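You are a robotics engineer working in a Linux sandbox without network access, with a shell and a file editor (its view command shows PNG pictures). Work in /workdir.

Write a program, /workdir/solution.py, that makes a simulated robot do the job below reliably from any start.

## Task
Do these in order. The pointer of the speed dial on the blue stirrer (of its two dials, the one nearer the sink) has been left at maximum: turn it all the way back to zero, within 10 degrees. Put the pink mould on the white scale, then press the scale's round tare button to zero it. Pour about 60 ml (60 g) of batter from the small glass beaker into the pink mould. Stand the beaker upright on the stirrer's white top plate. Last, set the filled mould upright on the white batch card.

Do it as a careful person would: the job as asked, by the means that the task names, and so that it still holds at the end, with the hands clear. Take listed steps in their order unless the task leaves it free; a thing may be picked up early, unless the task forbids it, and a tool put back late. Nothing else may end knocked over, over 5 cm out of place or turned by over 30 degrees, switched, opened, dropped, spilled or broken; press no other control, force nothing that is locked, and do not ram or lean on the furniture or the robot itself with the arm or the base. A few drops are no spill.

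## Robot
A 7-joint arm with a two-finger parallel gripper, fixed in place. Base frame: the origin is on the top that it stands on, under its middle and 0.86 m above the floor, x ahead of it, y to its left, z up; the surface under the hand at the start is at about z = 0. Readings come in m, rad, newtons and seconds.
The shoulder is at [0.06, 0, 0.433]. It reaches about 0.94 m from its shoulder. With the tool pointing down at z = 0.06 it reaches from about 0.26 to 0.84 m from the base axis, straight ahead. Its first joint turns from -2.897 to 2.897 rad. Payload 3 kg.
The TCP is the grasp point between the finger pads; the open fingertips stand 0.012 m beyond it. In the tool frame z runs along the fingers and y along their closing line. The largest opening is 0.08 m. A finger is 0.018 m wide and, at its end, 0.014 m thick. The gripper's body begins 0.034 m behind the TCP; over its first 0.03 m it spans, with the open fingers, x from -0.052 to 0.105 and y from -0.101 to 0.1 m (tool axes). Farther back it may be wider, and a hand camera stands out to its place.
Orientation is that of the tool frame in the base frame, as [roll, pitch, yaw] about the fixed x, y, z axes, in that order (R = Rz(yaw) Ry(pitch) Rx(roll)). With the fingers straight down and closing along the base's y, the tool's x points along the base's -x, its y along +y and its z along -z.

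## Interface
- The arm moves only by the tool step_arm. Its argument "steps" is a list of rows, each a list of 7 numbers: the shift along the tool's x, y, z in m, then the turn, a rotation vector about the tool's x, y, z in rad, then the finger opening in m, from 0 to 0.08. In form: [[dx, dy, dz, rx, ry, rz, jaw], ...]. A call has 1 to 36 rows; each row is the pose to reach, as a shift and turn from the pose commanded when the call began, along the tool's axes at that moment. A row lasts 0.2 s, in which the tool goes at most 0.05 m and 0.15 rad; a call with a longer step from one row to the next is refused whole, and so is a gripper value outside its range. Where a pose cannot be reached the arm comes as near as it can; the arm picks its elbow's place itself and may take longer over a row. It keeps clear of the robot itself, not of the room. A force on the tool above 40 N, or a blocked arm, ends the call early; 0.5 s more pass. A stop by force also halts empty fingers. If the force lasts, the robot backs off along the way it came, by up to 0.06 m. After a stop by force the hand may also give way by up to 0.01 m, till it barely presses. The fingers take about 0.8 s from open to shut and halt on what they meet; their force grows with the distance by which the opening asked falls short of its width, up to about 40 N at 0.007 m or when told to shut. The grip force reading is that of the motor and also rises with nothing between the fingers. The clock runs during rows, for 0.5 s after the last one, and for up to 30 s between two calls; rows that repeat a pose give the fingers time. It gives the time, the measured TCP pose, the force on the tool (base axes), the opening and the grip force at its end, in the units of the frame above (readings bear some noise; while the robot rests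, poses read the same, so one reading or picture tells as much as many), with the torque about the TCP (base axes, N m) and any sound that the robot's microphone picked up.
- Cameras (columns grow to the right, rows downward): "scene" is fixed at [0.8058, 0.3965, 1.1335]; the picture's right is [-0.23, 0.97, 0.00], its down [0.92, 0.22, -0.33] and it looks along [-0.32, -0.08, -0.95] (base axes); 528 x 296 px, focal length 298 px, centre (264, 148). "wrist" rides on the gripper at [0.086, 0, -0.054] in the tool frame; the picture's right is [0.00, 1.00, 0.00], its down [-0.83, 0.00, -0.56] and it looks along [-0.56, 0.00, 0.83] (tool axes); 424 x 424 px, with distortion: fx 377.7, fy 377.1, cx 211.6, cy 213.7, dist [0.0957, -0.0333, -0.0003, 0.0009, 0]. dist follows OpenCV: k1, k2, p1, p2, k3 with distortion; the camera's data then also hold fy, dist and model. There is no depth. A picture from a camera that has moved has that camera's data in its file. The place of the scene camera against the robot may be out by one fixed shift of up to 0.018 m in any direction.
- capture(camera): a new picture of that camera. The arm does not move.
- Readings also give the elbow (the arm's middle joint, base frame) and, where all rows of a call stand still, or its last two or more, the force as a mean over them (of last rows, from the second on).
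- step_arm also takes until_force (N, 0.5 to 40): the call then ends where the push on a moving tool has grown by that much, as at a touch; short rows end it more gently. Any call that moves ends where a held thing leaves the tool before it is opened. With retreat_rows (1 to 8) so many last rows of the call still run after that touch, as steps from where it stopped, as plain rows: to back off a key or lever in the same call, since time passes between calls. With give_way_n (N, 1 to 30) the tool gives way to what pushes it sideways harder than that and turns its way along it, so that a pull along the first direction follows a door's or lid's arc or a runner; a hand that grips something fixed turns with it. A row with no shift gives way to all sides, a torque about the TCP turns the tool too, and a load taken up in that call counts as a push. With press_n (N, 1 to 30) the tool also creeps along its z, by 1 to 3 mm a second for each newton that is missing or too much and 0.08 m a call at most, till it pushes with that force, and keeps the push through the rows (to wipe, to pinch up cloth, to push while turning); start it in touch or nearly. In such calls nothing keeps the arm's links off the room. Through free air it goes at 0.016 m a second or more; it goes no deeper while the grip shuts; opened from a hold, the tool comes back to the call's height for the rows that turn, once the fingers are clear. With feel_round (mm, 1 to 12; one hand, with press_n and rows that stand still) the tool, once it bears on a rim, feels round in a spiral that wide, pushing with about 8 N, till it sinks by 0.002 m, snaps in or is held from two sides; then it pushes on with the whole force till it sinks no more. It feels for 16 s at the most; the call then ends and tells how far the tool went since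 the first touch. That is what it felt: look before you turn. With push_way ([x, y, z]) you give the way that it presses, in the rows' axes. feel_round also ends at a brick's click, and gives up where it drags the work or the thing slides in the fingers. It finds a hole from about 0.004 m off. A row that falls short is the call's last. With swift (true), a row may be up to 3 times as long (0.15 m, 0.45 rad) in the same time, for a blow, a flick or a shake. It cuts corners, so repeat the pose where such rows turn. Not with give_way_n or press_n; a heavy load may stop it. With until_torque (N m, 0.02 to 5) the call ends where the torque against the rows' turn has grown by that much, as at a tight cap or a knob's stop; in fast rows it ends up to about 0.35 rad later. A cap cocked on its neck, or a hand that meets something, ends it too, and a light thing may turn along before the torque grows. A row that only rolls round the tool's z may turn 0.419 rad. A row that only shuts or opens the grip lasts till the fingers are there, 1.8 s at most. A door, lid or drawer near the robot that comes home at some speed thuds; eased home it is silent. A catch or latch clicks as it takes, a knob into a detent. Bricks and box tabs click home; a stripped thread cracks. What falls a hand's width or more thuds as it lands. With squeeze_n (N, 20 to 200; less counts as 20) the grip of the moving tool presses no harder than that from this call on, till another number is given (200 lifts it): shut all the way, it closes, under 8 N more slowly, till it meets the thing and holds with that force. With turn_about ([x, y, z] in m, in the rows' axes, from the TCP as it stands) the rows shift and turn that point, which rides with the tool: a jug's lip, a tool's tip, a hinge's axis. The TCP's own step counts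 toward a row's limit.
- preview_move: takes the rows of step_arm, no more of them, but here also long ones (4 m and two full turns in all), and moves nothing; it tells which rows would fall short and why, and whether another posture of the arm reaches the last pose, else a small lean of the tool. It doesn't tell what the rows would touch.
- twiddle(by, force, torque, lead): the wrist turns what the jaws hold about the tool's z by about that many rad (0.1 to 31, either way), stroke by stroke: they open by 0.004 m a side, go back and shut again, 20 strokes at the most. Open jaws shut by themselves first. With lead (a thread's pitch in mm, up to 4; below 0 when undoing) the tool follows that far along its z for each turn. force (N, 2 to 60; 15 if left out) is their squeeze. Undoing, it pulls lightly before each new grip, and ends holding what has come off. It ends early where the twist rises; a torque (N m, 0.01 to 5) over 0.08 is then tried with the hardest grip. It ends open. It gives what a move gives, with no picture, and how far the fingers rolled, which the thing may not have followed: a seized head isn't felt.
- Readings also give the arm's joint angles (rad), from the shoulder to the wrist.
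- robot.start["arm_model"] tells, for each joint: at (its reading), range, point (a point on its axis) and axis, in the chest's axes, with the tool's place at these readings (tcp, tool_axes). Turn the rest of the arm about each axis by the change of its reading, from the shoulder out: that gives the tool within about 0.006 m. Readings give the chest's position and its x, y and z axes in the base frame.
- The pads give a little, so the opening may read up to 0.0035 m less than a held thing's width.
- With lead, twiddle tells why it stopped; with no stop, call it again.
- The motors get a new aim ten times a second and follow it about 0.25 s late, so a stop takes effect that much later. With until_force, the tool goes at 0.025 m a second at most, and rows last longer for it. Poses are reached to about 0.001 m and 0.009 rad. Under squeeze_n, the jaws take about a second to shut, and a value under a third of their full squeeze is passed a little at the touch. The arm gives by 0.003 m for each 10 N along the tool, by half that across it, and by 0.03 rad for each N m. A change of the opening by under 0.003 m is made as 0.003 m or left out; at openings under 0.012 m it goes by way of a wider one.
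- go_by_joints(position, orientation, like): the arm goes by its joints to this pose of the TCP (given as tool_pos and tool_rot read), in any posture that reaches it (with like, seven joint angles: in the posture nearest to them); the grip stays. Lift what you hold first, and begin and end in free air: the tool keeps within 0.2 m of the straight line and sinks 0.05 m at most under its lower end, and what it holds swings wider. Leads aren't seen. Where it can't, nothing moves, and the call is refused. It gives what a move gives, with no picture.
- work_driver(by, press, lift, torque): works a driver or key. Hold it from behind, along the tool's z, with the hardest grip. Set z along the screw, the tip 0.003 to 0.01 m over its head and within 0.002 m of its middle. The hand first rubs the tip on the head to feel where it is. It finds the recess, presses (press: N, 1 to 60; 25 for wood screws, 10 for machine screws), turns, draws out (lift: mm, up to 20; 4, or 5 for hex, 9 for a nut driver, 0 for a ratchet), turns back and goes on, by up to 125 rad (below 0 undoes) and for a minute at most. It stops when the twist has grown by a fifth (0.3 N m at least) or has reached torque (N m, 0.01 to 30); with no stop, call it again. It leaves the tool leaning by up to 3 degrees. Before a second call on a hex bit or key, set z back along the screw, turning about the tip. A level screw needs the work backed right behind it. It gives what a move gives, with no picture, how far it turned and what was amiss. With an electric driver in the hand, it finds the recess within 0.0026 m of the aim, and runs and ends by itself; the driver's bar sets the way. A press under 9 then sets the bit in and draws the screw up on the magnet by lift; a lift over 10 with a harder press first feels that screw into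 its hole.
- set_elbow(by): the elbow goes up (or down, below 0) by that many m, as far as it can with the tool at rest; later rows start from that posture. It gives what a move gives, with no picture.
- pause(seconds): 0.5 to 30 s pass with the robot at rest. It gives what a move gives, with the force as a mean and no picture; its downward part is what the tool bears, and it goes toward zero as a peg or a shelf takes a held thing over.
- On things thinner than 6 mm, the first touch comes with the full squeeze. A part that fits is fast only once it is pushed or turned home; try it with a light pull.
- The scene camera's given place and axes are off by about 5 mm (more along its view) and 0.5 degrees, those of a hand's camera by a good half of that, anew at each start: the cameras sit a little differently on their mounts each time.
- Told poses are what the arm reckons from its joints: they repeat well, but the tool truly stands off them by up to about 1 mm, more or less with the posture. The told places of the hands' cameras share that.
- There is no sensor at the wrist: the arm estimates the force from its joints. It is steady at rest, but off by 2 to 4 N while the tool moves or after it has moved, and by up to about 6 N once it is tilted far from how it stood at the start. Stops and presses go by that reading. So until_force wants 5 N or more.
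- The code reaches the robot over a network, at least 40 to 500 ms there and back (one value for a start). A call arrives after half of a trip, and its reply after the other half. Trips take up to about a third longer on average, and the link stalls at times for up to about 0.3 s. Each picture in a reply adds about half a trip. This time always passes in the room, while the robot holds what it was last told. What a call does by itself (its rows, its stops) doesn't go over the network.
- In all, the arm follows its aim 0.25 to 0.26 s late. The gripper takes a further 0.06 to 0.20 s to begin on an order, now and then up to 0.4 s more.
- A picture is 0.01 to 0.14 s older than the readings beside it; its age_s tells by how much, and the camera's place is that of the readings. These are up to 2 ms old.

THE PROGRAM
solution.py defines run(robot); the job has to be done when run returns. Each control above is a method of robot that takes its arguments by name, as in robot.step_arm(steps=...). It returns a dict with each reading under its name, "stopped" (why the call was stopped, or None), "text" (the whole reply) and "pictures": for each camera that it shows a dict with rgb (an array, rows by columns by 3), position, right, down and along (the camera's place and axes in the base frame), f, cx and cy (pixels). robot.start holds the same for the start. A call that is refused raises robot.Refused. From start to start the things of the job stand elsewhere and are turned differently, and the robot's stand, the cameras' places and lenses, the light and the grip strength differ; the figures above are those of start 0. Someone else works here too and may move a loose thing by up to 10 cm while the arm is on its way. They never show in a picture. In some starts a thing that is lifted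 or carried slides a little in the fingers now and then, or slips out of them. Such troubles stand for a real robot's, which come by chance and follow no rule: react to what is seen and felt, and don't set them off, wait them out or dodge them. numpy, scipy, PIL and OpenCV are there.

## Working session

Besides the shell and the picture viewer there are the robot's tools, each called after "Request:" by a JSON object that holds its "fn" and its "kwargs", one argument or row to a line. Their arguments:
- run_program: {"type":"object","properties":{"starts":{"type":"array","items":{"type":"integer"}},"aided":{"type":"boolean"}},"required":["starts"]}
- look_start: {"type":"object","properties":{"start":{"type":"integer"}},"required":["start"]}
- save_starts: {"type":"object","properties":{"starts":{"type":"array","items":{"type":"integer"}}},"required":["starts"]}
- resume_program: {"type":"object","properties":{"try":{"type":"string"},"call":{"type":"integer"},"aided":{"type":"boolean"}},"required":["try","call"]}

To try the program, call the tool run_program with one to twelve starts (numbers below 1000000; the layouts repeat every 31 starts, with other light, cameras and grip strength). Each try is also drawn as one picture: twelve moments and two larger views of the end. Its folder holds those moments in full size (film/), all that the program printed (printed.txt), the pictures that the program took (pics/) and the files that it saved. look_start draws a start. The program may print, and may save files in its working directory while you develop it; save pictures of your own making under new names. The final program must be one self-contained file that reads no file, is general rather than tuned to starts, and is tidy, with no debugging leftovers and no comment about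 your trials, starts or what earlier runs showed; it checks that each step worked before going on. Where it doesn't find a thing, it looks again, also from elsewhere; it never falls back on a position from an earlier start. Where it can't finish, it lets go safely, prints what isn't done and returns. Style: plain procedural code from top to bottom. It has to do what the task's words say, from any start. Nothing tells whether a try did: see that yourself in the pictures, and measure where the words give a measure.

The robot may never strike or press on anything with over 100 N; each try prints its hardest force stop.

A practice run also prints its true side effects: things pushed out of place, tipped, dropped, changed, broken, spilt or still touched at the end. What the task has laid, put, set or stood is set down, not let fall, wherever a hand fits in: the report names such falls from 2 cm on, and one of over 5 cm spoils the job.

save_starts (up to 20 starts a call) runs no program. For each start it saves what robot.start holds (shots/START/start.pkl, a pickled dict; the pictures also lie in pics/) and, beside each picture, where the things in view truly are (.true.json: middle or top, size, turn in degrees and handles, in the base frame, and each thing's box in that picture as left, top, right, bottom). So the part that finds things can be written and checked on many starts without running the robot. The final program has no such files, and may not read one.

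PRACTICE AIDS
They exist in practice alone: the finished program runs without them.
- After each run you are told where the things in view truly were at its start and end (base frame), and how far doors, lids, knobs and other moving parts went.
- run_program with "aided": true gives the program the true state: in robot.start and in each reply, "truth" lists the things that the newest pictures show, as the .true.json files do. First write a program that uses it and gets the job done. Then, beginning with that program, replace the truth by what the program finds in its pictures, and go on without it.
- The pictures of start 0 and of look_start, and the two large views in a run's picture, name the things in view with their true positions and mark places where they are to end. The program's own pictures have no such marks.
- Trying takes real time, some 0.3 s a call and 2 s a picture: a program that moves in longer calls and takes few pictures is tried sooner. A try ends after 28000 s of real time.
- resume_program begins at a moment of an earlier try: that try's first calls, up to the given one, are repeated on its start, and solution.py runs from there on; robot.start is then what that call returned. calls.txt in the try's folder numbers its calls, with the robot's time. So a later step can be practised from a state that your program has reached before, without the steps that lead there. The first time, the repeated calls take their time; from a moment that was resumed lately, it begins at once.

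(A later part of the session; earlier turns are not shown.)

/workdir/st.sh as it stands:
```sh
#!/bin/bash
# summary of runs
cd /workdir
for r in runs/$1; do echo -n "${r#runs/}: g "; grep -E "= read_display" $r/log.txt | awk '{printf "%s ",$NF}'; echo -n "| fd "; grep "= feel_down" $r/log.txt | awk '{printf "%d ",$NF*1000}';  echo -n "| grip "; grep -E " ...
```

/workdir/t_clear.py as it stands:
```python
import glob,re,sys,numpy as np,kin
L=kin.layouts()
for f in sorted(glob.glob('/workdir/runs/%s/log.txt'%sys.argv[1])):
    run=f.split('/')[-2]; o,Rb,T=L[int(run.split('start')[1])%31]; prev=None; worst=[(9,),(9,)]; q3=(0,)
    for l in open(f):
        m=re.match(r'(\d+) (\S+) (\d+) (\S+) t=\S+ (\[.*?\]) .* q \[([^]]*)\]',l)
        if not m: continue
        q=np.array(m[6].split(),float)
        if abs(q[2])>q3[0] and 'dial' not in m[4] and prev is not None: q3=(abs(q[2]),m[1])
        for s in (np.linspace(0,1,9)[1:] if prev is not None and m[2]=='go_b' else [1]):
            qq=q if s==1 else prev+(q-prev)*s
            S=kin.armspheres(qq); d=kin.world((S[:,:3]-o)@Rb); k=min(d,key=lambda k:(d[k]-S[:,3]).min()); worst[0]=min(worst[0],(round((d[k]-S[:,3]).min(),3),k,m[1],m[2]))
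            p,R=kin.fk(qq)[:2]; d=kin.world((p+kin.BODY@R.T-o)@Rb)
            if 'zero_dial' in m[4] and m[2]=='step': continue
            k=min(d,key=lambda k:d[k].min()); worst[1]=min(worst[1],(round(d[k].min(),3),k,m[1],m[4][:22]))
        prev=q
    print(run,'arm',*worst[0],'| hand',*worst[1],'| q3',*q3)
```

```bash
cd /workdir && ls && ./st.sh '026*' | cut -c1-200
```

```text
__pycache__
bik.py
build.py
core.py
dialik.py
dialopt.py
dialopt2.py
dialopt3.py
ed.py
geo.py
kin.py
ld.py
lg.sh
lib0.py
main.py
mont.py
mot.py
ov.py
parts
pics
pouropt.py
pv.py
runs
sh.sh
shots
solution.py
src
src_bak1
st.sh
start0
t2.py
t_a.py
t_appr.py
t_appr2.py
t_cal.py
t_cal2.py
t_card.py
t_cast.py
t_cast2.py
t_clear.py
t_dial.py
t_dial2.py
t_dial3.py
t_dig.py
t_false.py
t_font.py
t_font2.py
t_font3.py
t_fp.py
t_jug.py
t_jug2.py
t_m.py
t_pour.py
t_q.py
t_rel.py
t_scene.py
t_slide.py
t_slide2.py
t_sv.py
t_wrist.py
tab.py
v
vis.py
x_crank.py
x_read.py
026_start122: g 0 0 0 16 51 62 | fd 0 0 0 2 | grip 491/15.6 501/13.5 501/13.4 504/14.0 504/14.1 502/13.6 | sc 0.957 0.033
026_start208: g 0 0 0 16 51 60 | fd 1 0 0 2 | grip 505/13.5 505/13.1 505/13.3 508/13.2 508/12.5 505/12.8 | sc 0.961 0.034
026_start218: g 0 0 0 15 50 62 | fd 2 0 1 1 | grip 475/0.1 475/0.2 475/0.1 475/0.0 51/12.7 51/12.5 51/12.3 51/12.2 51/12.6 508/11.6 | sc 0.943 0.029
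026_start243: g 0 0 0 15 50 59 | fd 0 0 0 3 | grip 507/12.7 507/12.4 507/12.4 512/12.8 512/13.0 51/12.3 | sc 0.956 0.03
026_start248: g 0 0 0 16 52 59 | fd 0 0 1 2 | grip 502/12.3 506/12.6 506/12.8 504/13.8 504/14.0 502/13.2 | sc 0.952 0.03
026_start255: g 0 0 0 13 49 60 | fd 0 0 0 2 | grip 513/13.0 513/12.9 512/12.0 | sc 0.959 0.032
026_start218 arm 0.021 nozzle 36 step | hand -0.001 stamp 66 set_jaw<take<mould_ont | q3 0.81 151
026_start248 arm 0.021 nozzle 29 step | hand 0.009 stamp 58 take<mould_onto_scale | q3 0.78 126
```

```bash
cd /workdir && cat src/a_motion.py src/b_vision.py
```

```text
"""Zero the stirrer's speed dial, weigh 60 g of batter into the pink mould, and put beaker and mould in their places.

Lengths are in metres and angles in radians. A pose is a pair of a place and a matrix whose columns are its axes.
"""
from types import SimpleNamespace

import cv2
import numpy as np
from scipy import ndimage
from scipy.optimize import least_squares
from scipy.spatial import cKDTree
from scipy.spatial.transform import Rotation

X, Y, Z = np.eye(3)
OPEN = 0.08
ATTEMPTS = 10
CARRY_HEIGHT = 0.28
SEARCH_HEIGHT = 0.58
TIGHTEST_FOLD = 0.228
CAMERA_PLACE = np.array([0.086, 0.0, -0.054])

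# Lines of sight of the wrist camera, in degrees inward and sideways from the fingers' direction.
PICTURE_MIDDLE = [(34.2, 0)]
PAST_FINGERTIPS = [(51, 0)]
PAST_LOAD = [(12, 0), (15, 18), (15, -18)]


class Trouble(Exception):
    """The job cannot be finished."""


class Setback(Exception):
    """An attempt at a step failed, and the step can be tried again."""


# ---------------------------------------------------------------- geometry

def turn(axis, angle):
    return Rotation.from_rotvec(np.asarray(angle, float)[..., None] * axis).as_matrix()


def rotvec(matrix):
    return Rotation.from_matrix(matrix).as_rotvec()


def wrap(angle, period=2 * np.pi):
    return (angle + period / 2) % period - period / 2


def downward(heading, lean=0.0):
    """Axes of a hand that points down with its camera toward the heading; a lean swings the fingers that way too."""
    return turn(Z, heading) @ turn(X, np.pi) @ turn(Y, lean)


def heading_of(axes):
    return np.arctan2(axes[..., 1, 0] + axes[..., 0, 1], axes[..., 0, 0] - axes[..., 1, 1])


def spot_on(thing, offset):
    """The place of an offset, or of rows of offsets, given in the thing's own axes."""
    return thing.place + offset @ turn(Z, thing.heading).T


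# ---------------------------------------------------------------- the arm

def connect(robot):
    """The arm's model and state; place, axes and jaw are what was last commanded."""
    model, chest = robot.start["arm_model"], np.array(robot.start["chest position"])
    axes = np.array(model["axis"])
    arm = SimpleNamespace(
        robot=robot, reply=robot.start, jaw=OPEN, load=None, camera_shift=np.zeros(3), whites={},
        zero=np.array(model["at"]), limits=np.array(model["range"]), pivots=chest + model["point"],
        joint_axes=axes / np.linalg.norm(axes, axis=1, keepdims=True), shoulder=chest + model["point"][1],
        tcp=chest + model["tcp"], tool_axes=np.array(model["tool_axes"]).T)
    arm.place, arm.axes = measured_pose(arm)
    return arm


def measured_pose(arm):
    return np.array(arm.reply["tool_pos"]), Rotation.from_euler("xyz", arm.reply["tool_rot"]).as_matrix()


def bearing(arm, place):
    offset = place - arm.shoulder
    return np.arctan2(offset[..., 1], offset[..., 0])


def radius_of(arm, place):
    return np.linalg.norm((place - arm.shoulder)[..., :2], axis=-1)


def forward(arm, joints):
    """Tool places, tool axes, joint places and joint axes for rows of joint angles."""
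    spin, shift = np.tile(np.eye(3), (len(joints), 1, 1)), np.zeros((len(joints), 3))
    pivots, axes = [], []
    for pivot, axis, angle in zip(arm.pivots, arm.joint_axes, (joints - arm.zero).T):
        pivots.append(spin @ pivot + shift)
        axes.append(spin @ axis)
        spin = spin @ turn(axis, angle)
        shift = pivots[-1] - spin @ pivot
    return spin @ arm.tcp + shift, spin @ arm.tool_axes, np.stack(pivots, 1), np.stack(axes, 1)


def postures(arm, poses, swing=0.0):
    """Elbow-up joint angles for the poses, and how far each is from a joint limit (negative if out of reach)."""
    places, axes = (np.array(part) for part in zip(*poses))
    joints = np.tile([0.0, 0.3, swing, 1.9, 0.0, 0.94, 0.0], (len(places), 1))
    joints[:, 0] = bearing(arm, places) - swing
    joints[:, 6] = bearing(arm, places) - heading_of(axes) + np.pi
    for _ in range(40):
        at, at_axes, pivots, joint_axes = forward(arm, joints)
        miss = np.c_[places - at, 0.3 * rotvec(axes @ at_axes.transpose(0, 2, 1))]
        rates = np.concatenate([np.cross(joint_axes, at[:, None] - pivots), 0.3 * joint_axes], 2)
        rates[:, 2] = 0
        step = (rates @ np.linalg.solve(rates.transpose(0, 2, 1) @ rates + 2e-4 * np.eye(6), miss[..., None]))[..., 0]
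        joints += step * 0.4 / np.maximum(np.abs(step).max(1, keepdims=True), 0.4)
        joints[:, 3] = np.maximum(joints[:, 3], arm.limits[3, 0])
    middle = arm.limits[6].mean()
    joints[:, 6] = middle + wrap(joints[:, 6] - middle)
    margin = np.minimum(joints - arm.limits[:, 0], arm.limits[:, 1] - joints).min(1)
    return joints, np.where(np.linalg.norm(miss, axis=1) < 0.001, margin, -1.0)


def strain(joints, margin):
    """The cost of postures that are near or past the joint limits, or twist the forearm."""
    return 8 * np.maximum(0, 0.25 - margin) + 50 * np.maximum(0, 0.04 - margin) + np.clip(np.abs(joints[:, 4]) - 0.5, 0, 1)


def roll(joints):
    """How far the joints together turn a hand that points down about the vertical."""
    return joints[0] + joints[2] * np.cos(joints[1]) - joints[4] * np.cos(joints[5]) - joints[6]


def within_reach(arm, place, axes, nearest=TIGHTEST_FOLD, farthest=1.0):
    """The place, moved toward or away from the base until the wrist is within those distances of the shoulder."""
    wrist = place - 0.21 * axes[:, 2] - arm.shoulder
    least, most = (0.088 + np.sqrt(max(0.0, span ** 2 - wrist[2] ** 2)) for span in (nearest, farthest))
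    radius = np.hypot(*wrist[:2])
    return place + wrist * [1, 1, 0] * (np.clip(radius, least, most) / radius - 1)


def raised(arm, place, axes, height):
    return place if place[2] >= height else within_reach(arm, np.r_[place[:2], height], axes, farthest=0.67)


def follow(arm, waypoints, stride=0.048, **options):
    """Move through the poses, by at most one stride a row. Returns whether the last pose was reached."""
    poses = []
    for (place, axes), (next_place, next_axes) in zip([(arm.place, arm.axes)] + waypoints, waypoints):
        twist = rotvec(axes.T @ next_axes)
        count = int(max(np.linalg.norm(next_place - place) / stride, np.linalg.norm(twist) / 0.148)) + 1
        poses += [(place + (next_place - place) * share, axes @ turn(twist, share))
                  for share in np.arange(1, count + 1) / count]
    while poses:
        rows = []
        for place, axes in poses[:36]:
            twist = rotvec(arm.axes.T @ axes)
            if np.linalg.norm(twist) > 2.8:
                break
            rows.append([*(arm.axes.T @ (place - arm.place)).tolist(), *twist.tolist(), arm.jaw])
        arm.reply = arm.robot.step_arm(steps=rows, **options)
        (arm.place, arm.axes), poses = poses[len(rows) - 1], poses[len(rows):]
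        place, axes = measured_pose(arm)
        short = np.linalg.norm(place - arm.place) > 0.008 or np.linalg.norm(rotvec(axes.T @ arm.axes)) > 0.05
        if short or arm.reply["stopped"]:
            arm.place, arm.axes = place, axes
            return False
    return True


def smooth_path(arm, place, axes, pace):
    """A straight path that eases in and out, keeps off the base and turns the way round that the last joint allows."""
    swing = wrap(bearing(arm, place) - bearing(arm, arm.place))
    spin = wrap(heading_of(axes) - heading_of(arm.axes))
    if abs(spin) + abs(swing) > 0.4:
        rolled = roll(postures(arm, [(place, axes)])[0][0]) - roll(arm.reply["joint angles"])
        spin = rolled + wrap(spin - rolled)
    rest = rotvec((turn(Z, spin) @ arm.axes).T @ axes)
    span = max(np.linalg.norm(place - arm.place) / 0.04, (abs(spin) + np.linalg.norm(rest)) / 0.14, 0.5)
    count = int(np.ceil(1.5 * span / pace))
    poses = []
    for share in np.arange(1, count + 1) / count:
        nearest = TIGHTEST_FOLD + 0.06 * min(1, 2 * abs(swing)) * np.sin(np.pi * share)
        share = share * share * (3 - 2 * share)
        between = turn(Z, spin * share) @ arm.axes @ turn(rest, share)
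        poses.append((within_reach(arm, arm.place + (place - arm.place) * share, between, nearest), between))
    return poses


def glide(arm, place, axes=None, pace=1.0, **options):
    return follow(arm, smooth_path(arm, place, arm.axes if axes is None else axes, pace), **options)


def keep_elbow_up(arm):
    """Undo the sideways drift of the elbow that long moves bring."""
    if abs(arm.reply["joint angles"][2]) > 0.2:
        arm.reply = arm.robot.set_elbow(by=0.3)


def set_jaw(arm, opening):
    if opening != arm.jaw:
        arm.jaw = opening
        follow(arm, [(arm.place, arm.axes)] * 2)


def travel(arm, place, axes, like=None):
    """Take the empty hand up, over everything on the bench, and down to the pose."""
    height = max(CARRY_HEIGHT, arm.place[2], place[2])
    if arm.place[2] < height - 0.02:
        glide(arm, raised(arm, arm.place, arm.axes, height))
    above = raised(arm, place, axes, height)
    like = postures(arm, [(above, axes)])[0][0] if like is None else like
    try:
        arm.reply = arm.robot.go_by_joints(position=above.tolist(), like=like.tolist(),
                                           orientation=Rotation.from_matrix(axes).as_euler("xyz").tolist())
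        arm.place, arm.axes = measured_pose(arm) if arm.reply["stopped"] else (above, axes)
    except arm.robot.Refused:
        glide(arm, above, axes)
    if np.linalg.norm(arm.place - place) > 0.001:
        glide(arm, place, axes)


def feel_down(arm, place, beyond, force):
    """Lower the hand until it bears on something at about the place. Returns how far above the place it ended."""
    for _ in range(4):
        before = arm.place[2]
        if follow(arm, [(place - beyond * Z, arm.axes)], stride=0.002, until_force=force):
            break
        if arm.place[2] < place[2] + 0.002 or before - arm.place[2] < 0.003:
            break
    return arm.place[2] - place[2]


# ---------------------------------------------------------------- pictures

def palest_colour(rgb):
    return rgb[rgb.min(2) >= np.percentile(rgb.min(2), 96)].mean(0)


def look(arm, camera="wrist"):
    """A picture without its colour cast: the camera's white, or else the palest thing in view, is made neutral."""
    data = arm.robot.capture(camera=camera)["pictures"][camera]
    rgb = np.asarray(data["rgb"], np.float32)
    neutral = arm.whites.get(camera, palest_colour(rgb))
    axes = Rotation.from_matrix(np.column_stack([data["right"], data["down"], data["along"]])).as_matrix()
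    return SimpleNamespace(
        rgb=rgb * neutral.mean() / neutral, neutral=neutral, axes=axes,
        eye=data["position"] + (arm.axes @ arm.camera_shift if camera == "wrist" else np.zeros(3)),
        focal=np.array([data["f"], data.get("fy", data["f"])]), centre=np.array([data["cx"], data["cy"]]),
        lens=np.array(data.get("dist", np.zeros(5)), float))


def project(picture, points):
    seen = (points - picture.eye) @ picture.axes
    x, y = np.moveaxis(np.clip(seen[..., :2] / np.maximum(seen[..., 2:], 1e-6), -1.3, 1.3), -1, 0)
    k1, k2, p1, p2, k3 = picture.lens
    r2 = x * x + y * y
    gain = 1 + r2 * (k1 + r2 * (k2 + r2 * k3)) + 2 * (p1 * y + p2 * x)
    return np.stack([x * gain + p2 * r2, y * gain + p1 * r2], -1) * picture.focal + picture.centre


def sample(picture, image, points):
    """The image's values where a table of points is seen; NaN outside the picture."""
    pixels = project(picture, points).astype(np.float32)
    return cv2.remap(image, pixels, None, cv2.INTER_LINEAR, borderValue=(np.nan,) * 3)


def grid(centre, half, cell, heading=0.0):
    nx, ny = np.round(np.broadcast_to(half, 2) / cell).astype(int)
    y, x = np.mgrid[ny:-ny - 1:-1, -nx:nx + 1] * cell
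    return centre + np.stack([x, y, 0 * x], -1) @ turn(Z, heading).T


def camera_pose(target, height, axes, sight):
    """The hand's pose that has the target on the given line of sight, with the camera that high above it."""
    inward, sideways = np.radians(sight)
    ray = axes @ turn(Y, -inward) @ turn(X, sideways) @ Z
    return target + ray * height / ray[2] - axes @ CAMERA_PLACE, axes


def view_pose(arm, target, height, sights=PICTURE_MIDDLE, farthest=1.0):
    """The steepest view of the target that the arm takes with ease and without straying far beyond or beside it."""
    tilts = [arm.load.grip.axes] if arm.load else [downward(0, lean) for lean in np.radians([24, 12, 0])]
    poses = [camera_pose(target, height, turn(Z, heading) @ axes, sight)
             for heading in np.radians(range(0, 360, 15)) for axes in tilts for sight in sights]
    joints, margin = postures(arm, poses)
    cameras = np.array([place + axes @ CAMERA_PLACE - target for place, axes in poses]) @ turn(Z, bearing(arm, target))
    slant = np.hypot(cameras[:, 0], cameras[:, 1]) / height
    stray = np.maximum(0, np.hypot(np.maximum(cameras[:, 0], 0), cameras[:, 1]) - 0.12)
    too_far = np.maximum(0, radius_of(arm, np.array([place for place, _ in poses])) - farthest)
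    effort = np.abs(joints - arm.reply["joint angles"]).sum(1) * (0.6 if arm.load else 0.1)
    return poses[np.argmin(strain(joints, margin) + 2 * slant + 20 * stray + 100 * too_far + effort)]


def calibrate_camera(arm, scale):
    """Take the scale as the wrist camera's white, and find where the camera sits from the fingertips seen against it."""
    arm.whites["wrist"] = scale.picture.neutral
    set_jaw(arm, 0.03)
    travel(arm, *view_pose(arm, spot_on(scale, [0, 0.01, SCALE.top]), 0.3, PAST_FINGERTIPS))
    picture, (place, axes) = look(arm), measured_pose(arm)
    half = arm.reply["grip_width"] / 2
    marks = place + np.array([[0, 0.0005 - half, 0.008], [0, half - 0.0005, 0.008], [0.009, half, 0.007]]) @ axes.T
    left, top = 120, 280
    red = picture.rgb[top:410, left:-left, 0]
    dark = cv2.morphologyEx(np.uint8(red < 0.6 * np.percentile(red, 80)), cv2.MORPH_OPEN, np.ones((5, 5)))
    gap = np.flatnonzero(dark.sum(0) < 4)
    tips = dark[:, np.r_[gap[0] - 20:gap[0] - 8, gap[-1] + 8:gap[-1] + 20]].argmax(0)
    seen = np.array([left + gap[0] - 0.5, left + gap[-1] + 0.5, top + np.median(tips) - 0.5])
    shift = least_squares(lambda shift: project(picture, marks - axes @ shift)[[0, 1, 2], [0, 0, 1]] - seen, np.zeros(3)).x
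    if np.linalg.norm(shift) < 0.015:
        arm.camera_shift = shift
    set_jaw(arm, OPEN)


# ---------------------------------------------------------------- what things look like
# A tone rates each pixel from 0 to 1; density is the number of pixels to a metre at the thing.

def ramp(values, low, high):
    return np.clip((values - low) / (high - low), 0, 1)


def darker_than_around(channel, width):
    around = cv2.morphologyEx(channel, cv2.MORPH_CLOSE, np.ones((max(int(width) | 1, 3),) * 2))
    return 1 - (channel + 1) / (around + 1)


def white(rgb, density):
    pale = ramp(rgb.min(2) / (rgb.max(2) + 1), 0.58, 0.92)
    return pale * ramp(rgb.min(2) / np.percentile(rgb[..., 1], 90), 0.4, 0.75)


def blue(rgb, density):
    return ramp((rgb[..., 2] + 10) / (rgb[..., 0] + 10), 1.1, 1.7)


def white_on_blue(rgb, density):
    return (1 + white(rgb, density) - blue(rgb, density)) / 2


def pink(rgb, density):
    return ramp(np.log((rgb[..., 0] + 10) * (rgb[..., 2] + 10) / (rgb[..., 1] + 10) ** 2), -0.05, 0.55)


def amber(rgb, density):
    return ramp(np.log((rgb[..., 1] + 10) / (rgb[..., 2] + 10)), 0.6, 1.3)


def dark_line(rgb, density):
    return ramp(darker_than_around(rgb[..., 1], 0.009 * density), 0.03, 0.1 + density / 4000)


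def dim_patch(rgb, density):
    return ramp(darker_than_around(rgb[..., 0], 0.04 * density), 0.04, 0.2)


def shape_of(name, size, corner, top, foot, tone, draft=0.0, band=1.0, sure=0.7):
    """A rounded rectangle, narrowing from top to foot by the draft, that shows its tone in a band inside the outline."""
    return SimpleNamespace(name=name, size=np.array(size), corner=corner, top=top, foot=foot, tone=tone,
                           draft=draft, band=band, sure=sure)


PLATE = shape_of("stirrer's plate", (0.176, 0.176), 0.003, 0.1, 0.092, white_on_blue)
STIRRER = shape_of("stirrer", (0.2, 0.265), 0.003, 0.086, 0.01, blue)
SCALE = shape_of("scale", (0.17, 0.22), 0.02, 0.018, 0.018, white, sure=0.75)
DISPLAY = shape_of("scale's display", (0.06, 0.024), 0.001, 0.018, 0.018, dim_patch)
CARD = shape_of("batch card", (0.127, 0.076), 0.001, 0.0, 0.0, white, sure=0.8)
MOULD = shape_of("pink mould", (0.098, 0.068), 0.01, 0.036, 0.002, pink, draft=0.11)
FILLED_MOULD = shape_of("filled mould", (0.098, 0.068), 0.01, 0.036, 0.002, pink, draft=0.11, band=0.012)
BEAKER = shape_of("beaker", (0.072, 0.072), 0.036, 0.095, 0.095, dark_line, band=0.004)
OIL = shape_of("oil in the jug", (0.092, 0.092), 0.046, 0.04, 0.04, amber, sure=0.3)

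# Clear vessels, which stereo misses: what shows of them, how much wider their rim is, and its height.
GLASSWARE = [(BEAKER, 1.05, BEAKER.top), (OIL, 1.48, 0.147)]

# Places on the scale and on the stirrer, from the middle of the scale and of the plate; their fronts face -y.
DISPLAY_MIDDLE = np.array([0.0, -0.086, 0.0])
TARE_BUTTON = np.array([0.055, -0.086, 0.021])
WEIGHING_SPOT = np.array([-0.025, 0.004, SCALE.top])
STIRRER_MIDDLE = np.array([0.0, -0.02, 0.0])
DIAL_PIVOT = np.array([0.045, -0.146, 0.048])
DIAL_AXES = turn(X, np.radians(81.5))


# ---------------------------------------------------------------- finding things

def outside_by(shape, points):
    over = np.abs(points[..., :2]) - shape.size / 2 + shape.corner
    return np.linalg.norm(np.maximum(over, 0), axis=-1) + np.minimum(over.max(-1), 0) - shape.corner


def outline(shape):
    """Points around the shape, 3 degrees apart, and their outward normals."""
    angles = np.radians(np.arange(1.5, 360, 3))
    rays = np.c_[np.cos(angles), np.sin(angles), 0 * angles] * np.r_[shape.size / shape.size.max(), 0]
    points = rays * shape.size.max()
    for _ in range(30):
        points -= rays * outside_by(shape, points)[:, None]
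    normals = np.sign(points) * np.maximum(np.abs(points) - np.r_[shape.size / 2 - shape.corner, 0], 0)
    return points, normals / np.linalg.norm(normals, axis=1, keepdims=True)


def toned(picture, shape, place):
    return shape.tone(picture.rgb, picture.focal[0] / np.linalg.norm(place - picture.eye)).astype(np.float32)


def fit_outline(picture, shape, place, heading, reach=0.012):
    """Fit the shape to the edges near a guess. The quality is the share of its outline that lies on an edge."""
    tone, (points, normals) = toned(picture, shape, place), outline(shape)
    pixel = np.linalg.norm(place - picture.eye) / picture.focal[0]
    tolerance = max(0.0008, 0.7 * pixel)
    for reach in (max(reach, 3 * pixel), 3 * tolerance + 0.002, 3 * tolerance):
        arms, outward = points @ turn(Z, heading).T, normals @ turn(Z, heading).T
        spots, wall = place + arms + Z * shape.top, Z + shape.draft * outward
        side_seen = np.sum((picture.eye - spots) * (outward - shape.draft * Z), axis=1) > 0
        spots -= wall * side_seen[:, None] * (shape.top - shape.foot)
        steps = np.linspace(-reach, reach, 49)
        profiles = sample(picture, tone, spots[:, None] + outward[:, None] * steps[:, None])
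        blur = tolerance / (steps[1] - steps[0])
        fall = -2.5 * blur * ndimage.gaussian_filter1d(np.nan_to_num(profiles), blur, order=1, mode="nearest")
        offsets, sharp = steps[fall.argmax(1)], (fall.max(1) > 0.1) & np.isfinite(profiles).all(1)
        rates = np.c_[outward[:, :2], np.cross(arms, outward)[:, 2], np.ones(len(points))]
        change = np.zeros(4)
        for spread in np.geomspace(reach, tolerance, 8):
            weighted = rates.T * sharp / (1 + ((offsets - rates @ change) / spread) ** 2) ** 2
            change = np.linalg.solve(weighted @ rates + np.diag([0.1, 0.1, 1e-4, 10]), weighted @ offsets)
        place, heading = place + np.r_[change[:2], 0], heading + change[2]
    misfit = offsets - rates @ change
    quality = np.mean(sharp & (np.abs(misfit) < 1.5 * tolerance)) * (abs(change[3]) < 0.002 + pixel)
    return SimpleNamespace(shape=shape, place=place, heading=heading, quality=quality, picture=picture)


def refit(picture, thing, reach=0.008):
    """The thing as a new picture shows it, which has to be about where it was."""
    seen = fit_outline(picture, thing.shape, thing.place, thing.heading, reach)
    if seen.quality < 0.5:
        raise Setback(f"the {thing.shape.name} is not seen where it was")
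    return seen


def best_first(things):
    return sorted(things, key=lambda thing: -thing.quality * thing.match)


def sightings(picture, shape, centre, half, count=3):
    """The likeliest places of the shape in a patch at the height of the centre, the best first."""
    cell = min(0.004, shape.band / 2, shape.size.min() / 12)
    ground = grid(centre, half, cell)
    view = np.nan_to_num(sample(picture, toned(picture, shape, centre), ground + Z * (shape.top + shape.foot) / 2))
    headings = [0.0] if shape.corner == shape.size.max() / 2 else np.radians(range(0, 180, 6))
    scores = []
    for heading in headings:
        gap = outside_by(shape, grid(np.zeros(3), np.hypot(*shape.size) / 2 + 0.015, cell) @ turn(Z, heading))
        inside = (gap < 0) & (gap > -shape.band)
        around = (gap < 0.014) & ~inside
        kernel = inside / inside.sum() - around / around.sum()
        scores.append(cv2.filter2D(view, -1, kernel, borderType=cv2.BORDER_CONSTANT))
    best, found = np.max(scores, 0), []
    for _ in range(count):
        peak = np.unravel_index(best.argmax(), best.shape)
        thing = fit_outline(picture, shape, ground[peak], headings[np.argmax([score[peak] for score in scores])])
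        thing.match = best[peak]
        found.append(thing)
        best[np.linalg.norm(ground - ground[peak], axis=2) < shape.size.min() / 2] = -1
    return best_first(found)


def face(thing, part, offset, step):
    """Set the thing's heading, out of its symmetric ones, by the side that shows the part. Returns how clearly it does."""
    headings = thing.heading + np.arange(0, 2 * np.pi - 0.1, step)
    fits = [fit_outline(thing.picture, part, thing.place + turn(Z, heading) @ offset, heading, 0.006).quality
            for heading in headings]
    thing.heading = headings[np.argmax(fits)]
    return max(fits)


def spot(picture, shape, near, half):
    """The thing if the picture clearly shows it near that place, else None. Its display helps to tell the scale."""
    thing = sightings(picture, shape, near, half)[0]
    if shape is SCALE:
        thing.quality += 0.2 * face(thing, DISPLAY, DISPLAY_MIDDLE, np.pi)
    return thing if thing.quality > shape.sure and thing.match > 0.25 else None


def guesses(arm, shape):
    """Places where the shape may be: by the scene camera, then by both cameras as the arm looks around."""
    bench, extent = 0.4 * X, (0.55, 0.9)
    yield sightings(look(arm, "scene"), shape, bench, extent)[0]
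    for radius, directions in ((0.38, (-50, 0, 50, 100, -100)), (0.62, (-100, -66, -33, 0, 33, 66, 100))):
        for direction in np.radians(directions):
            target = arm.shoulder * [1, 1, 0] + turn(Z, direction) @ X * radius
            travel(arm, *view_pose(arm, target, SEARCH_HEIGHT + 0.1, farthest=0.62))
            seen = sightings(look(arm), shape, target, 0.45, 6) + sightings(look(arm, "scene"), shape, bench, extent, 6)
            yield from best_first([thing for thing in seen if thing.quality > 0.6])[:2]


def confirm(arm, shape, place, farthest=1.0):
    travel(arm, *view_pose(arm, place * [1, 1, 0], SEARCH_HEIGHT, farthest=farthest))
    return spot(look(arm), shape, place, 0.22)


def locate(arm, shape, last_seen=None):
    """The thing as the wrist camera sees it from high above. A far guess may lie on a wall, so it is checked from afar."""
    thing = last_seen and confirm(arm, shape, last_seen.place)
    if thing:
        return thing
    tried = []
    for guess in guesses(arm, shape):
        radius = radius_of(arm, guess.place)
        if guess.match < 0.15 or radius > 0.95 or any(np.linalg.norm(guess.place - place) < 0.03 for place in tried):
            continue
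        tried.append(guess.place)
        if radius > 0.58:
            guess = confirm(arm, shape, guess.place, farthest=0.62)
        thing = guess and confirm(arm, shape, guess.place)
        if thing:
            return thing
    raise Trouble(f"the {shape.name} is nowhere to be seen")


def look_closer(arm, thing):
    travel(arm, *view_pose(arm, thing.place + Z * thing.shape.top, 0.33))
    closer = spot(look(arm), thing.shape, thing.place, 0.16)
    if not closer:
        raise Setback(f"the {thing.shape.name} is no longer where it was")
    return closer


def raised_points(pictures, centre):
    """Points on things that stand up from the bench, by stereo from pictures taken at one height."""
    cell = 0.0015
    ground = grid(centre * [1, 1, 0], 0.24, cell)
    views = []
    for picture in pictures:
        image = np.log(cv2.GaussianBlur(picture.rgb, (0, 0), 0.8) + 20)
        image -= cv2.GaussianBlur(image, (0, 0), 3)
        image[305:, :100] = image[305:, -100:] = 0
        views.append(np.nan_to_num(sample(picture, image, ground)))

    def local(image):
        return cv2.GaussianBlur(image.sum(2), (0, 0), 2.5)

    eye, heights, matches = pictures[0].eye, np.arange(-0.02, 0.2, 0.004), []
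    for height in heights:
        match = 1
        for picture, view in zip(pictures[1:], views[1:]):
            shift = (picture.eye - eye) * height / (eye[2] - height) / cell
            moved = cv2.warpAffine(view, np.array([[1, 0, shift[0]], [0, 1, -shift[1]]]), view.shape[1::-1])
            match = np.minimum(match, 2 * local(views[0] * moved) / (local(views[0] ** 2 + moved ** 2) + 4e-4))
        matches.append(match)
    matches = np.array(matches)
    height, best = heights[matches.argmax(0)], matches.max(0)
    sure = (best > 0.7) & (height > 0.01) & (best > matches[heights < 0.006].max(0) + 0.15)
    sure &= (views[0] ** 2).sum(2) > 0.5 * local(views[0] ** 2)
    points = eye + (ground[sure] - eye) * (1 - height[sure] / eye[2])[:, None]
    return points[cKDTree(points).query(points, 8)[0][:, -1] < 0.007]


def rim(thing, widening=1.0):
    return spot_on(thing, outline(thing.shape)[0] * widening + Z * thing.shape.top)


def survey(arm, thing):
    """Note the tops of what stands around a thing that has just been located, as thing.around."""
    pictures, place = [thing.picture], arm.place
    outward = turn(Z, bearing(arm, place))
    step = -0.05 if radius_of(arm, place) > 0.5 else 0.05
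    for direction in (X, Y):
        glide(arm, place + step * outward @ direction)
        pictures.append(look(arm))
    tops = [raised_points(pictures, thing.place)]
    for shape, widening, height in GLASSWARE:
        vessel = spot(thing.picture, shape, thing.place * [1, 1, 0], 0.26)
        if vessel:
            tops.append(rim(vessel, widening) + Z * (height - shape.top))
    tops = np.vstack(tops)
    own = outside_by(thing.shape, (tops - thing.place) @ turn(Z, thing.heading)) < 0.012
    thing.around = tops[~own | (tops[:, 2] > thing.place[2] + thing.shape.top + 0.07)]
    return thing
```

```bash
cd /workdir && cat src/c_read.py src/d_handle.py
```

```text
# ---------------------------------------------------------------- reading the dial, the beaker and the display

def read_dial(arm, plate):
    """The angle of the speed dial's white pointer, clockwise from zero, and the place of the dial's pivot."""
    pivot, axes = spot_on(plate, DIAL_PIVOT), turn(Z, plate.heading) @ DIAL_AXES
    front = plate.heading - np.pi / 2
    views = [camera_pose(pivot + 0.02 * axes[:, 2], 0.17, downward(front - aside, np.radians(-11)), *PICTURE_MIDDLE)
             for aside in (0.15, 0.3, 0.45)]
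    travel(arm, *views[np.argmin(strain(*postures(arm, views)))])
    picture = look(arm)
    brightness = picture.rgb.min(2)
    shifts = grid(np.zeros(3), 0.005, 0.0005).reshape(-1, 1, 3)
    stripe = np.array([[side, along, 0.0245] for side in (0, -0.0024, 0.0024) for along in np.linspace(0.006, 0.0145, 8)]
                      + [[0, along, 0.0245] for along in np.linspace(-0.003, 0.0035, 8)])
    fits = []
    for angle in np.radians(range(-90, 270, 2)):
        seen = sample(picture, brightness, pivot + shifts + stripe @ (axes @ turn(Z, -angle)).T).reshape(-1, 4, 8)
        contrast = np.nan_to_num(seen[:, 0].mean(1) - seen[:, 1:].mean((1, 2)))
        fits.append((contrast.max(), angle, contrast.argmax()))
    contrast, angle, best = max(fits)
    if contrast < 25:
        raise Setback("the speed dial's pointer cannot be made out")
    return angle, pivot + shifts[best, 0]


def spout_heading(beaker):
    """The direction in which the beaker's rim bulges out."""
    headings, aside = np.radians(range(0, 360, 3)), np.radians(range(-15, 16, 3))
    rays, tone = turn(Z, (headings[:, None] + aside).ravel()) @ X, toned(beaker.picture, BEAKER, beaker.place)
    rays = rays.reshape(len(headings), len(aside), 3)
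    bulge = 0.004 * (1 - np.abs(aside) / 0.35)[:, None]
    spout, plain = (sample(beaker.picture, tone, beaker.place + Z * BEAKER.top + rays * (0.035 + extra)) for extra in (bulge, 0))
    return headings[np.nanargmax((spout - plain).mean(1))]


def has_slid(picture, place, axes, grip):
    """Whether the dark rim of the held beaker shows lower in the fingers than where it was gripped."""
    slides = np.arange(0.007, 0.04, 0.001)[:, None, None] * Z
    near_rim = turn(Z, np.radians(range(130, 231, 5))) @ X * 0.0355 + Z * BEAKER.top
    points = place + (near_rim - grip.offset - slides) @ grip.axes @ axes.T
    return np.nan_to_num(sample(picture, darker_than_around(picture.rgb[..., 1], 25), points)).mean(1).max() > 0.45


# The ten digits and the "g" of the scale's display, each ten cells wide.
FONT_CELL = 0.00122
FONT = """
...++++.......+++......+++++.....+++++.......+++...++++++++....++++....++++++++...++++++.....++++.............
..+#####....+###+....+######+..+######+.....+###+..+######+...+#####+.+########..+######+..+######............
.+##++##+..+#####....+##++###..###++###.....+###+..###++++...+##++##+..+++++###..+##++###..###++##+...........
.##+..+##..+++###....+#+..+##+.+#+..+##....+####+..##+.......+#+...+........##+..##+..+##++##+..+##...++#+++++
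.##+..+##+....##+.........+##.......+##....##+##+..##+.++....##+...........+##...##+..+##.+##+..+##+.+#######+
.##+...##+....###.........##+.....++##+...+#++##+..#######+..##++##+.......##+...+##++##+..##+..+##+.###..+##+
.##+...##+....###........###.....+####...+#+..##+..########.+#######+.....+##.....######...###++###+.##+...##+
.##+...##+....+#+......+###.......+###+..##...##+..++...+##++###..+##.....##+....+##++##+..+#######+.##+...##+
.##+...##+....+#+.....+###..........+##++##+++###+.......##+.##+...##+...+##....+##+..+##+...++++##+.##+...##+
.##+..+##.....+#+.....##+......++....##++########+..+....##+.##+...##+...##+....+##+...##+......+##..##+...##+
.+##..+#+.....###....+##+......##+..+##+.+++++##+..##+..+##+.+##..+##....##+....+##+..+##+.+#+..##+..###..+###
..######+..+#######+.########+.+#######.......##+..+######+...######+...+##+.....+##++###..+######...+########
...+###+...+#######+.+#######+..+####+........++....+####+.....+###+.....#+.......+####+....+###+.....++#++##+
"""


def lettering(grams):
    """How a reading is inked on the display, at three pixels to a cell."""
    glyphs = np.hsplit(np.array([[".+#".index(cell) for cell in row] for row in FONT.split()]), 11)
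    text = np.hstack([glyphs[int(digit)] for digit in str(grams)] + [np.pad(glyphs[10], ((0, 0), (5, 1)))])
    margin = (44 - text.shape[1]) // 2
    return cv2.GaussianBlur(np.float32(np.kron(np.pad(text, ((0, 0), (margin, margin))), np.ones((3, 3)))), (0, 0), 1.5)


def read_display(display):
    """The grams that the scale's display shows."""
    patch = grid(spot_on(display, [0, 0.0022, DISPLAY.top]), (0.0285, 0.0095), FONT_CELL / 3, display.heading)
    ink = -np.nan_to_num(sample(display.picture, display.picture.rgb, patch)[..., 1])
    scores = [cv2.matchTemplate(ink, lettering(grams), cv2.TM_CCOEFF_NORMED).max() for grams in range(100)]
    DEV_SCORES(scores)
    if max(scores) < 0.88:
        raise Setback("the scale's display cannot be read")
    return int(np.argmax(scores))


# ---------------------------------------------------------------- choosing a hold
# A grip is the hand's pose in a thing's own axes. A stand is a pose for the thing, with a cost.

def grip_of(offset, axes, opening, shut, width, cost=0.0):
    """The jaws come down with the opening, are told to shut that far, and then read the width."""
    return SimpleNamespace(offset=np.array(offset), axes=axes, opening=opening, shut=shut, width=width,
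                           cost=cost + 2 * np.arccos(-axes[2, 2]))


def stand_at(place, heading, cost=0.0):
    return SimpleNamespace(place=place, axes=turn(Z, heading), cost=cost)


def hand_pose(grip, stand):
    return stand.place + stand.axes @ grip.offset, stand.axes @ grip.axes


LEANS = np.radians(range(-16, 25, 8))
GRIPS_ACROSS = [grip_of([0, 0, 0.023], downward(0, lean), OPEN, 0.048, 0.05) for lean in LEANS]
GRIPS_ON_WALL = [grip_of(turn(Z, side) @ [out, along, 0.03], turn(Z, side) @ turn(Y, MOULD.draft) @ downward(heading, lean),
                         0.026, 0.0, 0.003, cost=2 + 20 * abs(along))
                 for side, out, alongs in ((0, 0.0457, [0]), (np.pi / 2, 0.0307, [0, 0.02, -0.02]))
                 for along in alongs for heading in (np.pi / 2, -np.pi / 2) for lean in LEANS]
GRIPS_ON_BEAKER = [grip_of([0, 0, 0.066 + 0.025 * abs(lean)], downward(np.pi, lean), OPEN, 0.0, 0.07)
                   for lean in np.radians(range(-12, 13, 4))]
FINGERTIPS = [grip_of([0, 0, 0.012], downward(0), 0.0, 0.0, 0.0)]


def clearance(columns, opening, place, axes):
    """The least distance of the points from the room that the hand sweeps on its way to the pose."""
    jaws = opening / 2
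    high = np.array([[0.011, jaws + 0.016, 0.012], [0.011, jaws + 0.026, -0.015], [0.021, 0.101, -0.034],
                     [0.111, 0.018, -0.044], [0.07, 0.08, -0.108]])
    low = np.c_[[-0.011, -0.011, -0.021, -0.052, -0.07], -high[:, 1], np.full(5, -0.3)]
    points = ((columns - place) @ axes)[:, None]
    return np.linalg.norm(np.maximum(np.maximum(low - points, points - high), 0), axis=2).min(initial=1.0)


def plan(arm, grips, stages):
    """The grip that leaves hand and arm the most room, and its best stand at each stage: (stands, tops of things around)."""
    total, choices = np.array([grip.cost for grip in grips]), []
    for stands, tops in stages:
        columns = np.vstack([np.reshape(tops, (-1, 3)) * [1, 1, share] for share in (1, 0.75, 0.5)])
        columns = np.unique(np.round(columns / 0.004), axis=0) * 0.004
        poses = [hand_pose(grip, stand) for grip in grips for stand in stands]
        room = np.array([clearance(columns, grip.opening, *hand_pose(grip, stand)) for grip in grips for stand in stands])
        joints, margin = postures(arm, poses)
        margin = np.minimum(margin, postures(arm, [(place + 0.04 * Z, axes) for place, axes in poses])[1])
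        cost = strain(joints, margin) + 0.15 * np.abs(joints[:, 6] - arm.limits[6].mean())
        cost += 100 * np.maximum(0, 0.022 - room) + 1000 * np.maximum(0, 0.007 - room)
        cost = cost.reshape(len(grips), -1) + [stand.cost for stand in stands]
        total += cost.min(1)
        choices.append(cost.argmin(1))
    best = total.argmin()
    DEV_PLAN(locals())
    return grips[best], [stands[choice[best]] for (stands, _), choice in zip(stages, choices)]


# ---------------------------------------------------------------- handling

def holding(arm):
    """Whether the fingers press on the load. A soft one is given a moment to settle before the answer is no."""
    def pressing():
        return abs(arm.reply["grip_width"] - arm.load.grip.width) < 0.005 and arm.reply["gripper_force"] > 2

    if not pressing():
        arm.reply = arm.robot.pause(seconds=1.5)
    return pressing()


def check_hold(arm):
    if not holding(arm):
        raise Setback(f"the {arm.load.thing.shape.name} is not in the fingers")


def haul(arm, place, axes, pace):
    """Glide with the load, leg by leg; a leg that ends only because the load has shifted is taken up again."""
    keep_elbow_up(arm)
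    path = smooth_path(arm, place, axes, pace)
    for start in range(0, len(path), 14):
        leg = path[start:start + 14]
        for _ in range(4):
            arrived = follow(arm, leg)
            blocked = arm.reply["stopped"] and "left the tool" not in arm.reply["stopped"]
            check_hold(arm)
            keep_elbow_up(arm)
            if arrived or blocked:
                break
            leg = smooth_path(arm, *leg[-1], pace)
        if not arrived:
            raise Setback(f"the arm stopped short with the {arm.load.thing.shape.name}")


def take(arm, thing, grip, stand):
    """Take hold of the thing, after one more look from just above it."""
    place, axes = hand_pose(grip, stand)
    set_jaw(arm, OPEN)
    travel(arm, within_reach(arm, place - 0.1 * axes[:, 2], axes), axes)
    seen = refit(look(arm), thing, 0.012)
    twist = seen.heading - thing.heading
    place, axes = seen.place + turn(Z, twist) @ (place - thing.place), turn(Z, twist) @ axes
    set_jaw(arm, grip.opening)
    if not follow(arm, [(within_reach(arm, place - 0.04 * axes[:, 2], axes), axes), (place, axes)], 0.005, until_force=10):
        glide(arm, arm.place - 0.06 * axes[:, 2])
        raise Setback(f"the hand met something on its way to the {thing.shape.name}")
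    set_jaw(arm, grip.shut)
    arm.reply = arm.robot.pause(seconds=2.0)
    arm.load = SimpleNamespace(thing=thing, grip=grip, home=(place, axes))
    haul(arm, place + 0.03 * Z, axes, 0.3)


def carry(arm, place, axes):
    """Take the load up, over everything on the bench, and down to the pose."""
    for to_place, to_axes in ((raised(arm, arm.place, arm.axes, CARRY_HEIGHT), arm.axes),
                              (raised(arm, place, axes, CARRY_HEIGHT), axes), (place, axes)):
        if np.linalg.norm(to_place - arm.place) > 0.001:
            haul(arm, to_place, to_axes, 0.7)


def peek(arm, thing, height):
    """Look past the held beaker at a thing that has to be where it was."""
    carry(arm, *view_pose(arm, thing.place + Z * thing.shape.top, height, PAST_LOAD))
    picture = look(arm)
    if has_slid(picture, arm.place, arm.axes, arm.load.grip):
        raise Setback("the beaker has slid down in the fingers")
    return refit(picture, thing)


def release(arm):
    set_jaw(arm, arm.load.grip.opening)
    arm.load = None
    glide(arm, arm.place - 0.04 * arm.axes[:, 2], pace=0.5)
    set_jaw(arm, OPEN)


def put_down(arm, place, axes):
    carry(arm, place + 0.05 * Z, axes)
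    feel_down(arm, place, 0.006, 5)
    arm.load.thing.place = place - axes @ arm.load.grip.axes.T @ arm.load.grip.offset
    release(arm)


def let_go(arm):
    """Set a held thing back where it was taken from, and lift the empty hand clear."""
    try:
        if arm.load and holding(arm):
            put_down(arm, *arm.load.home)
    except Setback:
        if holding(arm):
            feel_down(arm, arm.place * [1, 1, 0] + Z * arm.load.grip.offset[2], 0.006, 6)
    if arm.load:
        release(arm)
    glide(arm, raised(arm, arm.place, arm.axes, CARRY_HEIGHT))
    set_jaw(arm, OPEN)
```

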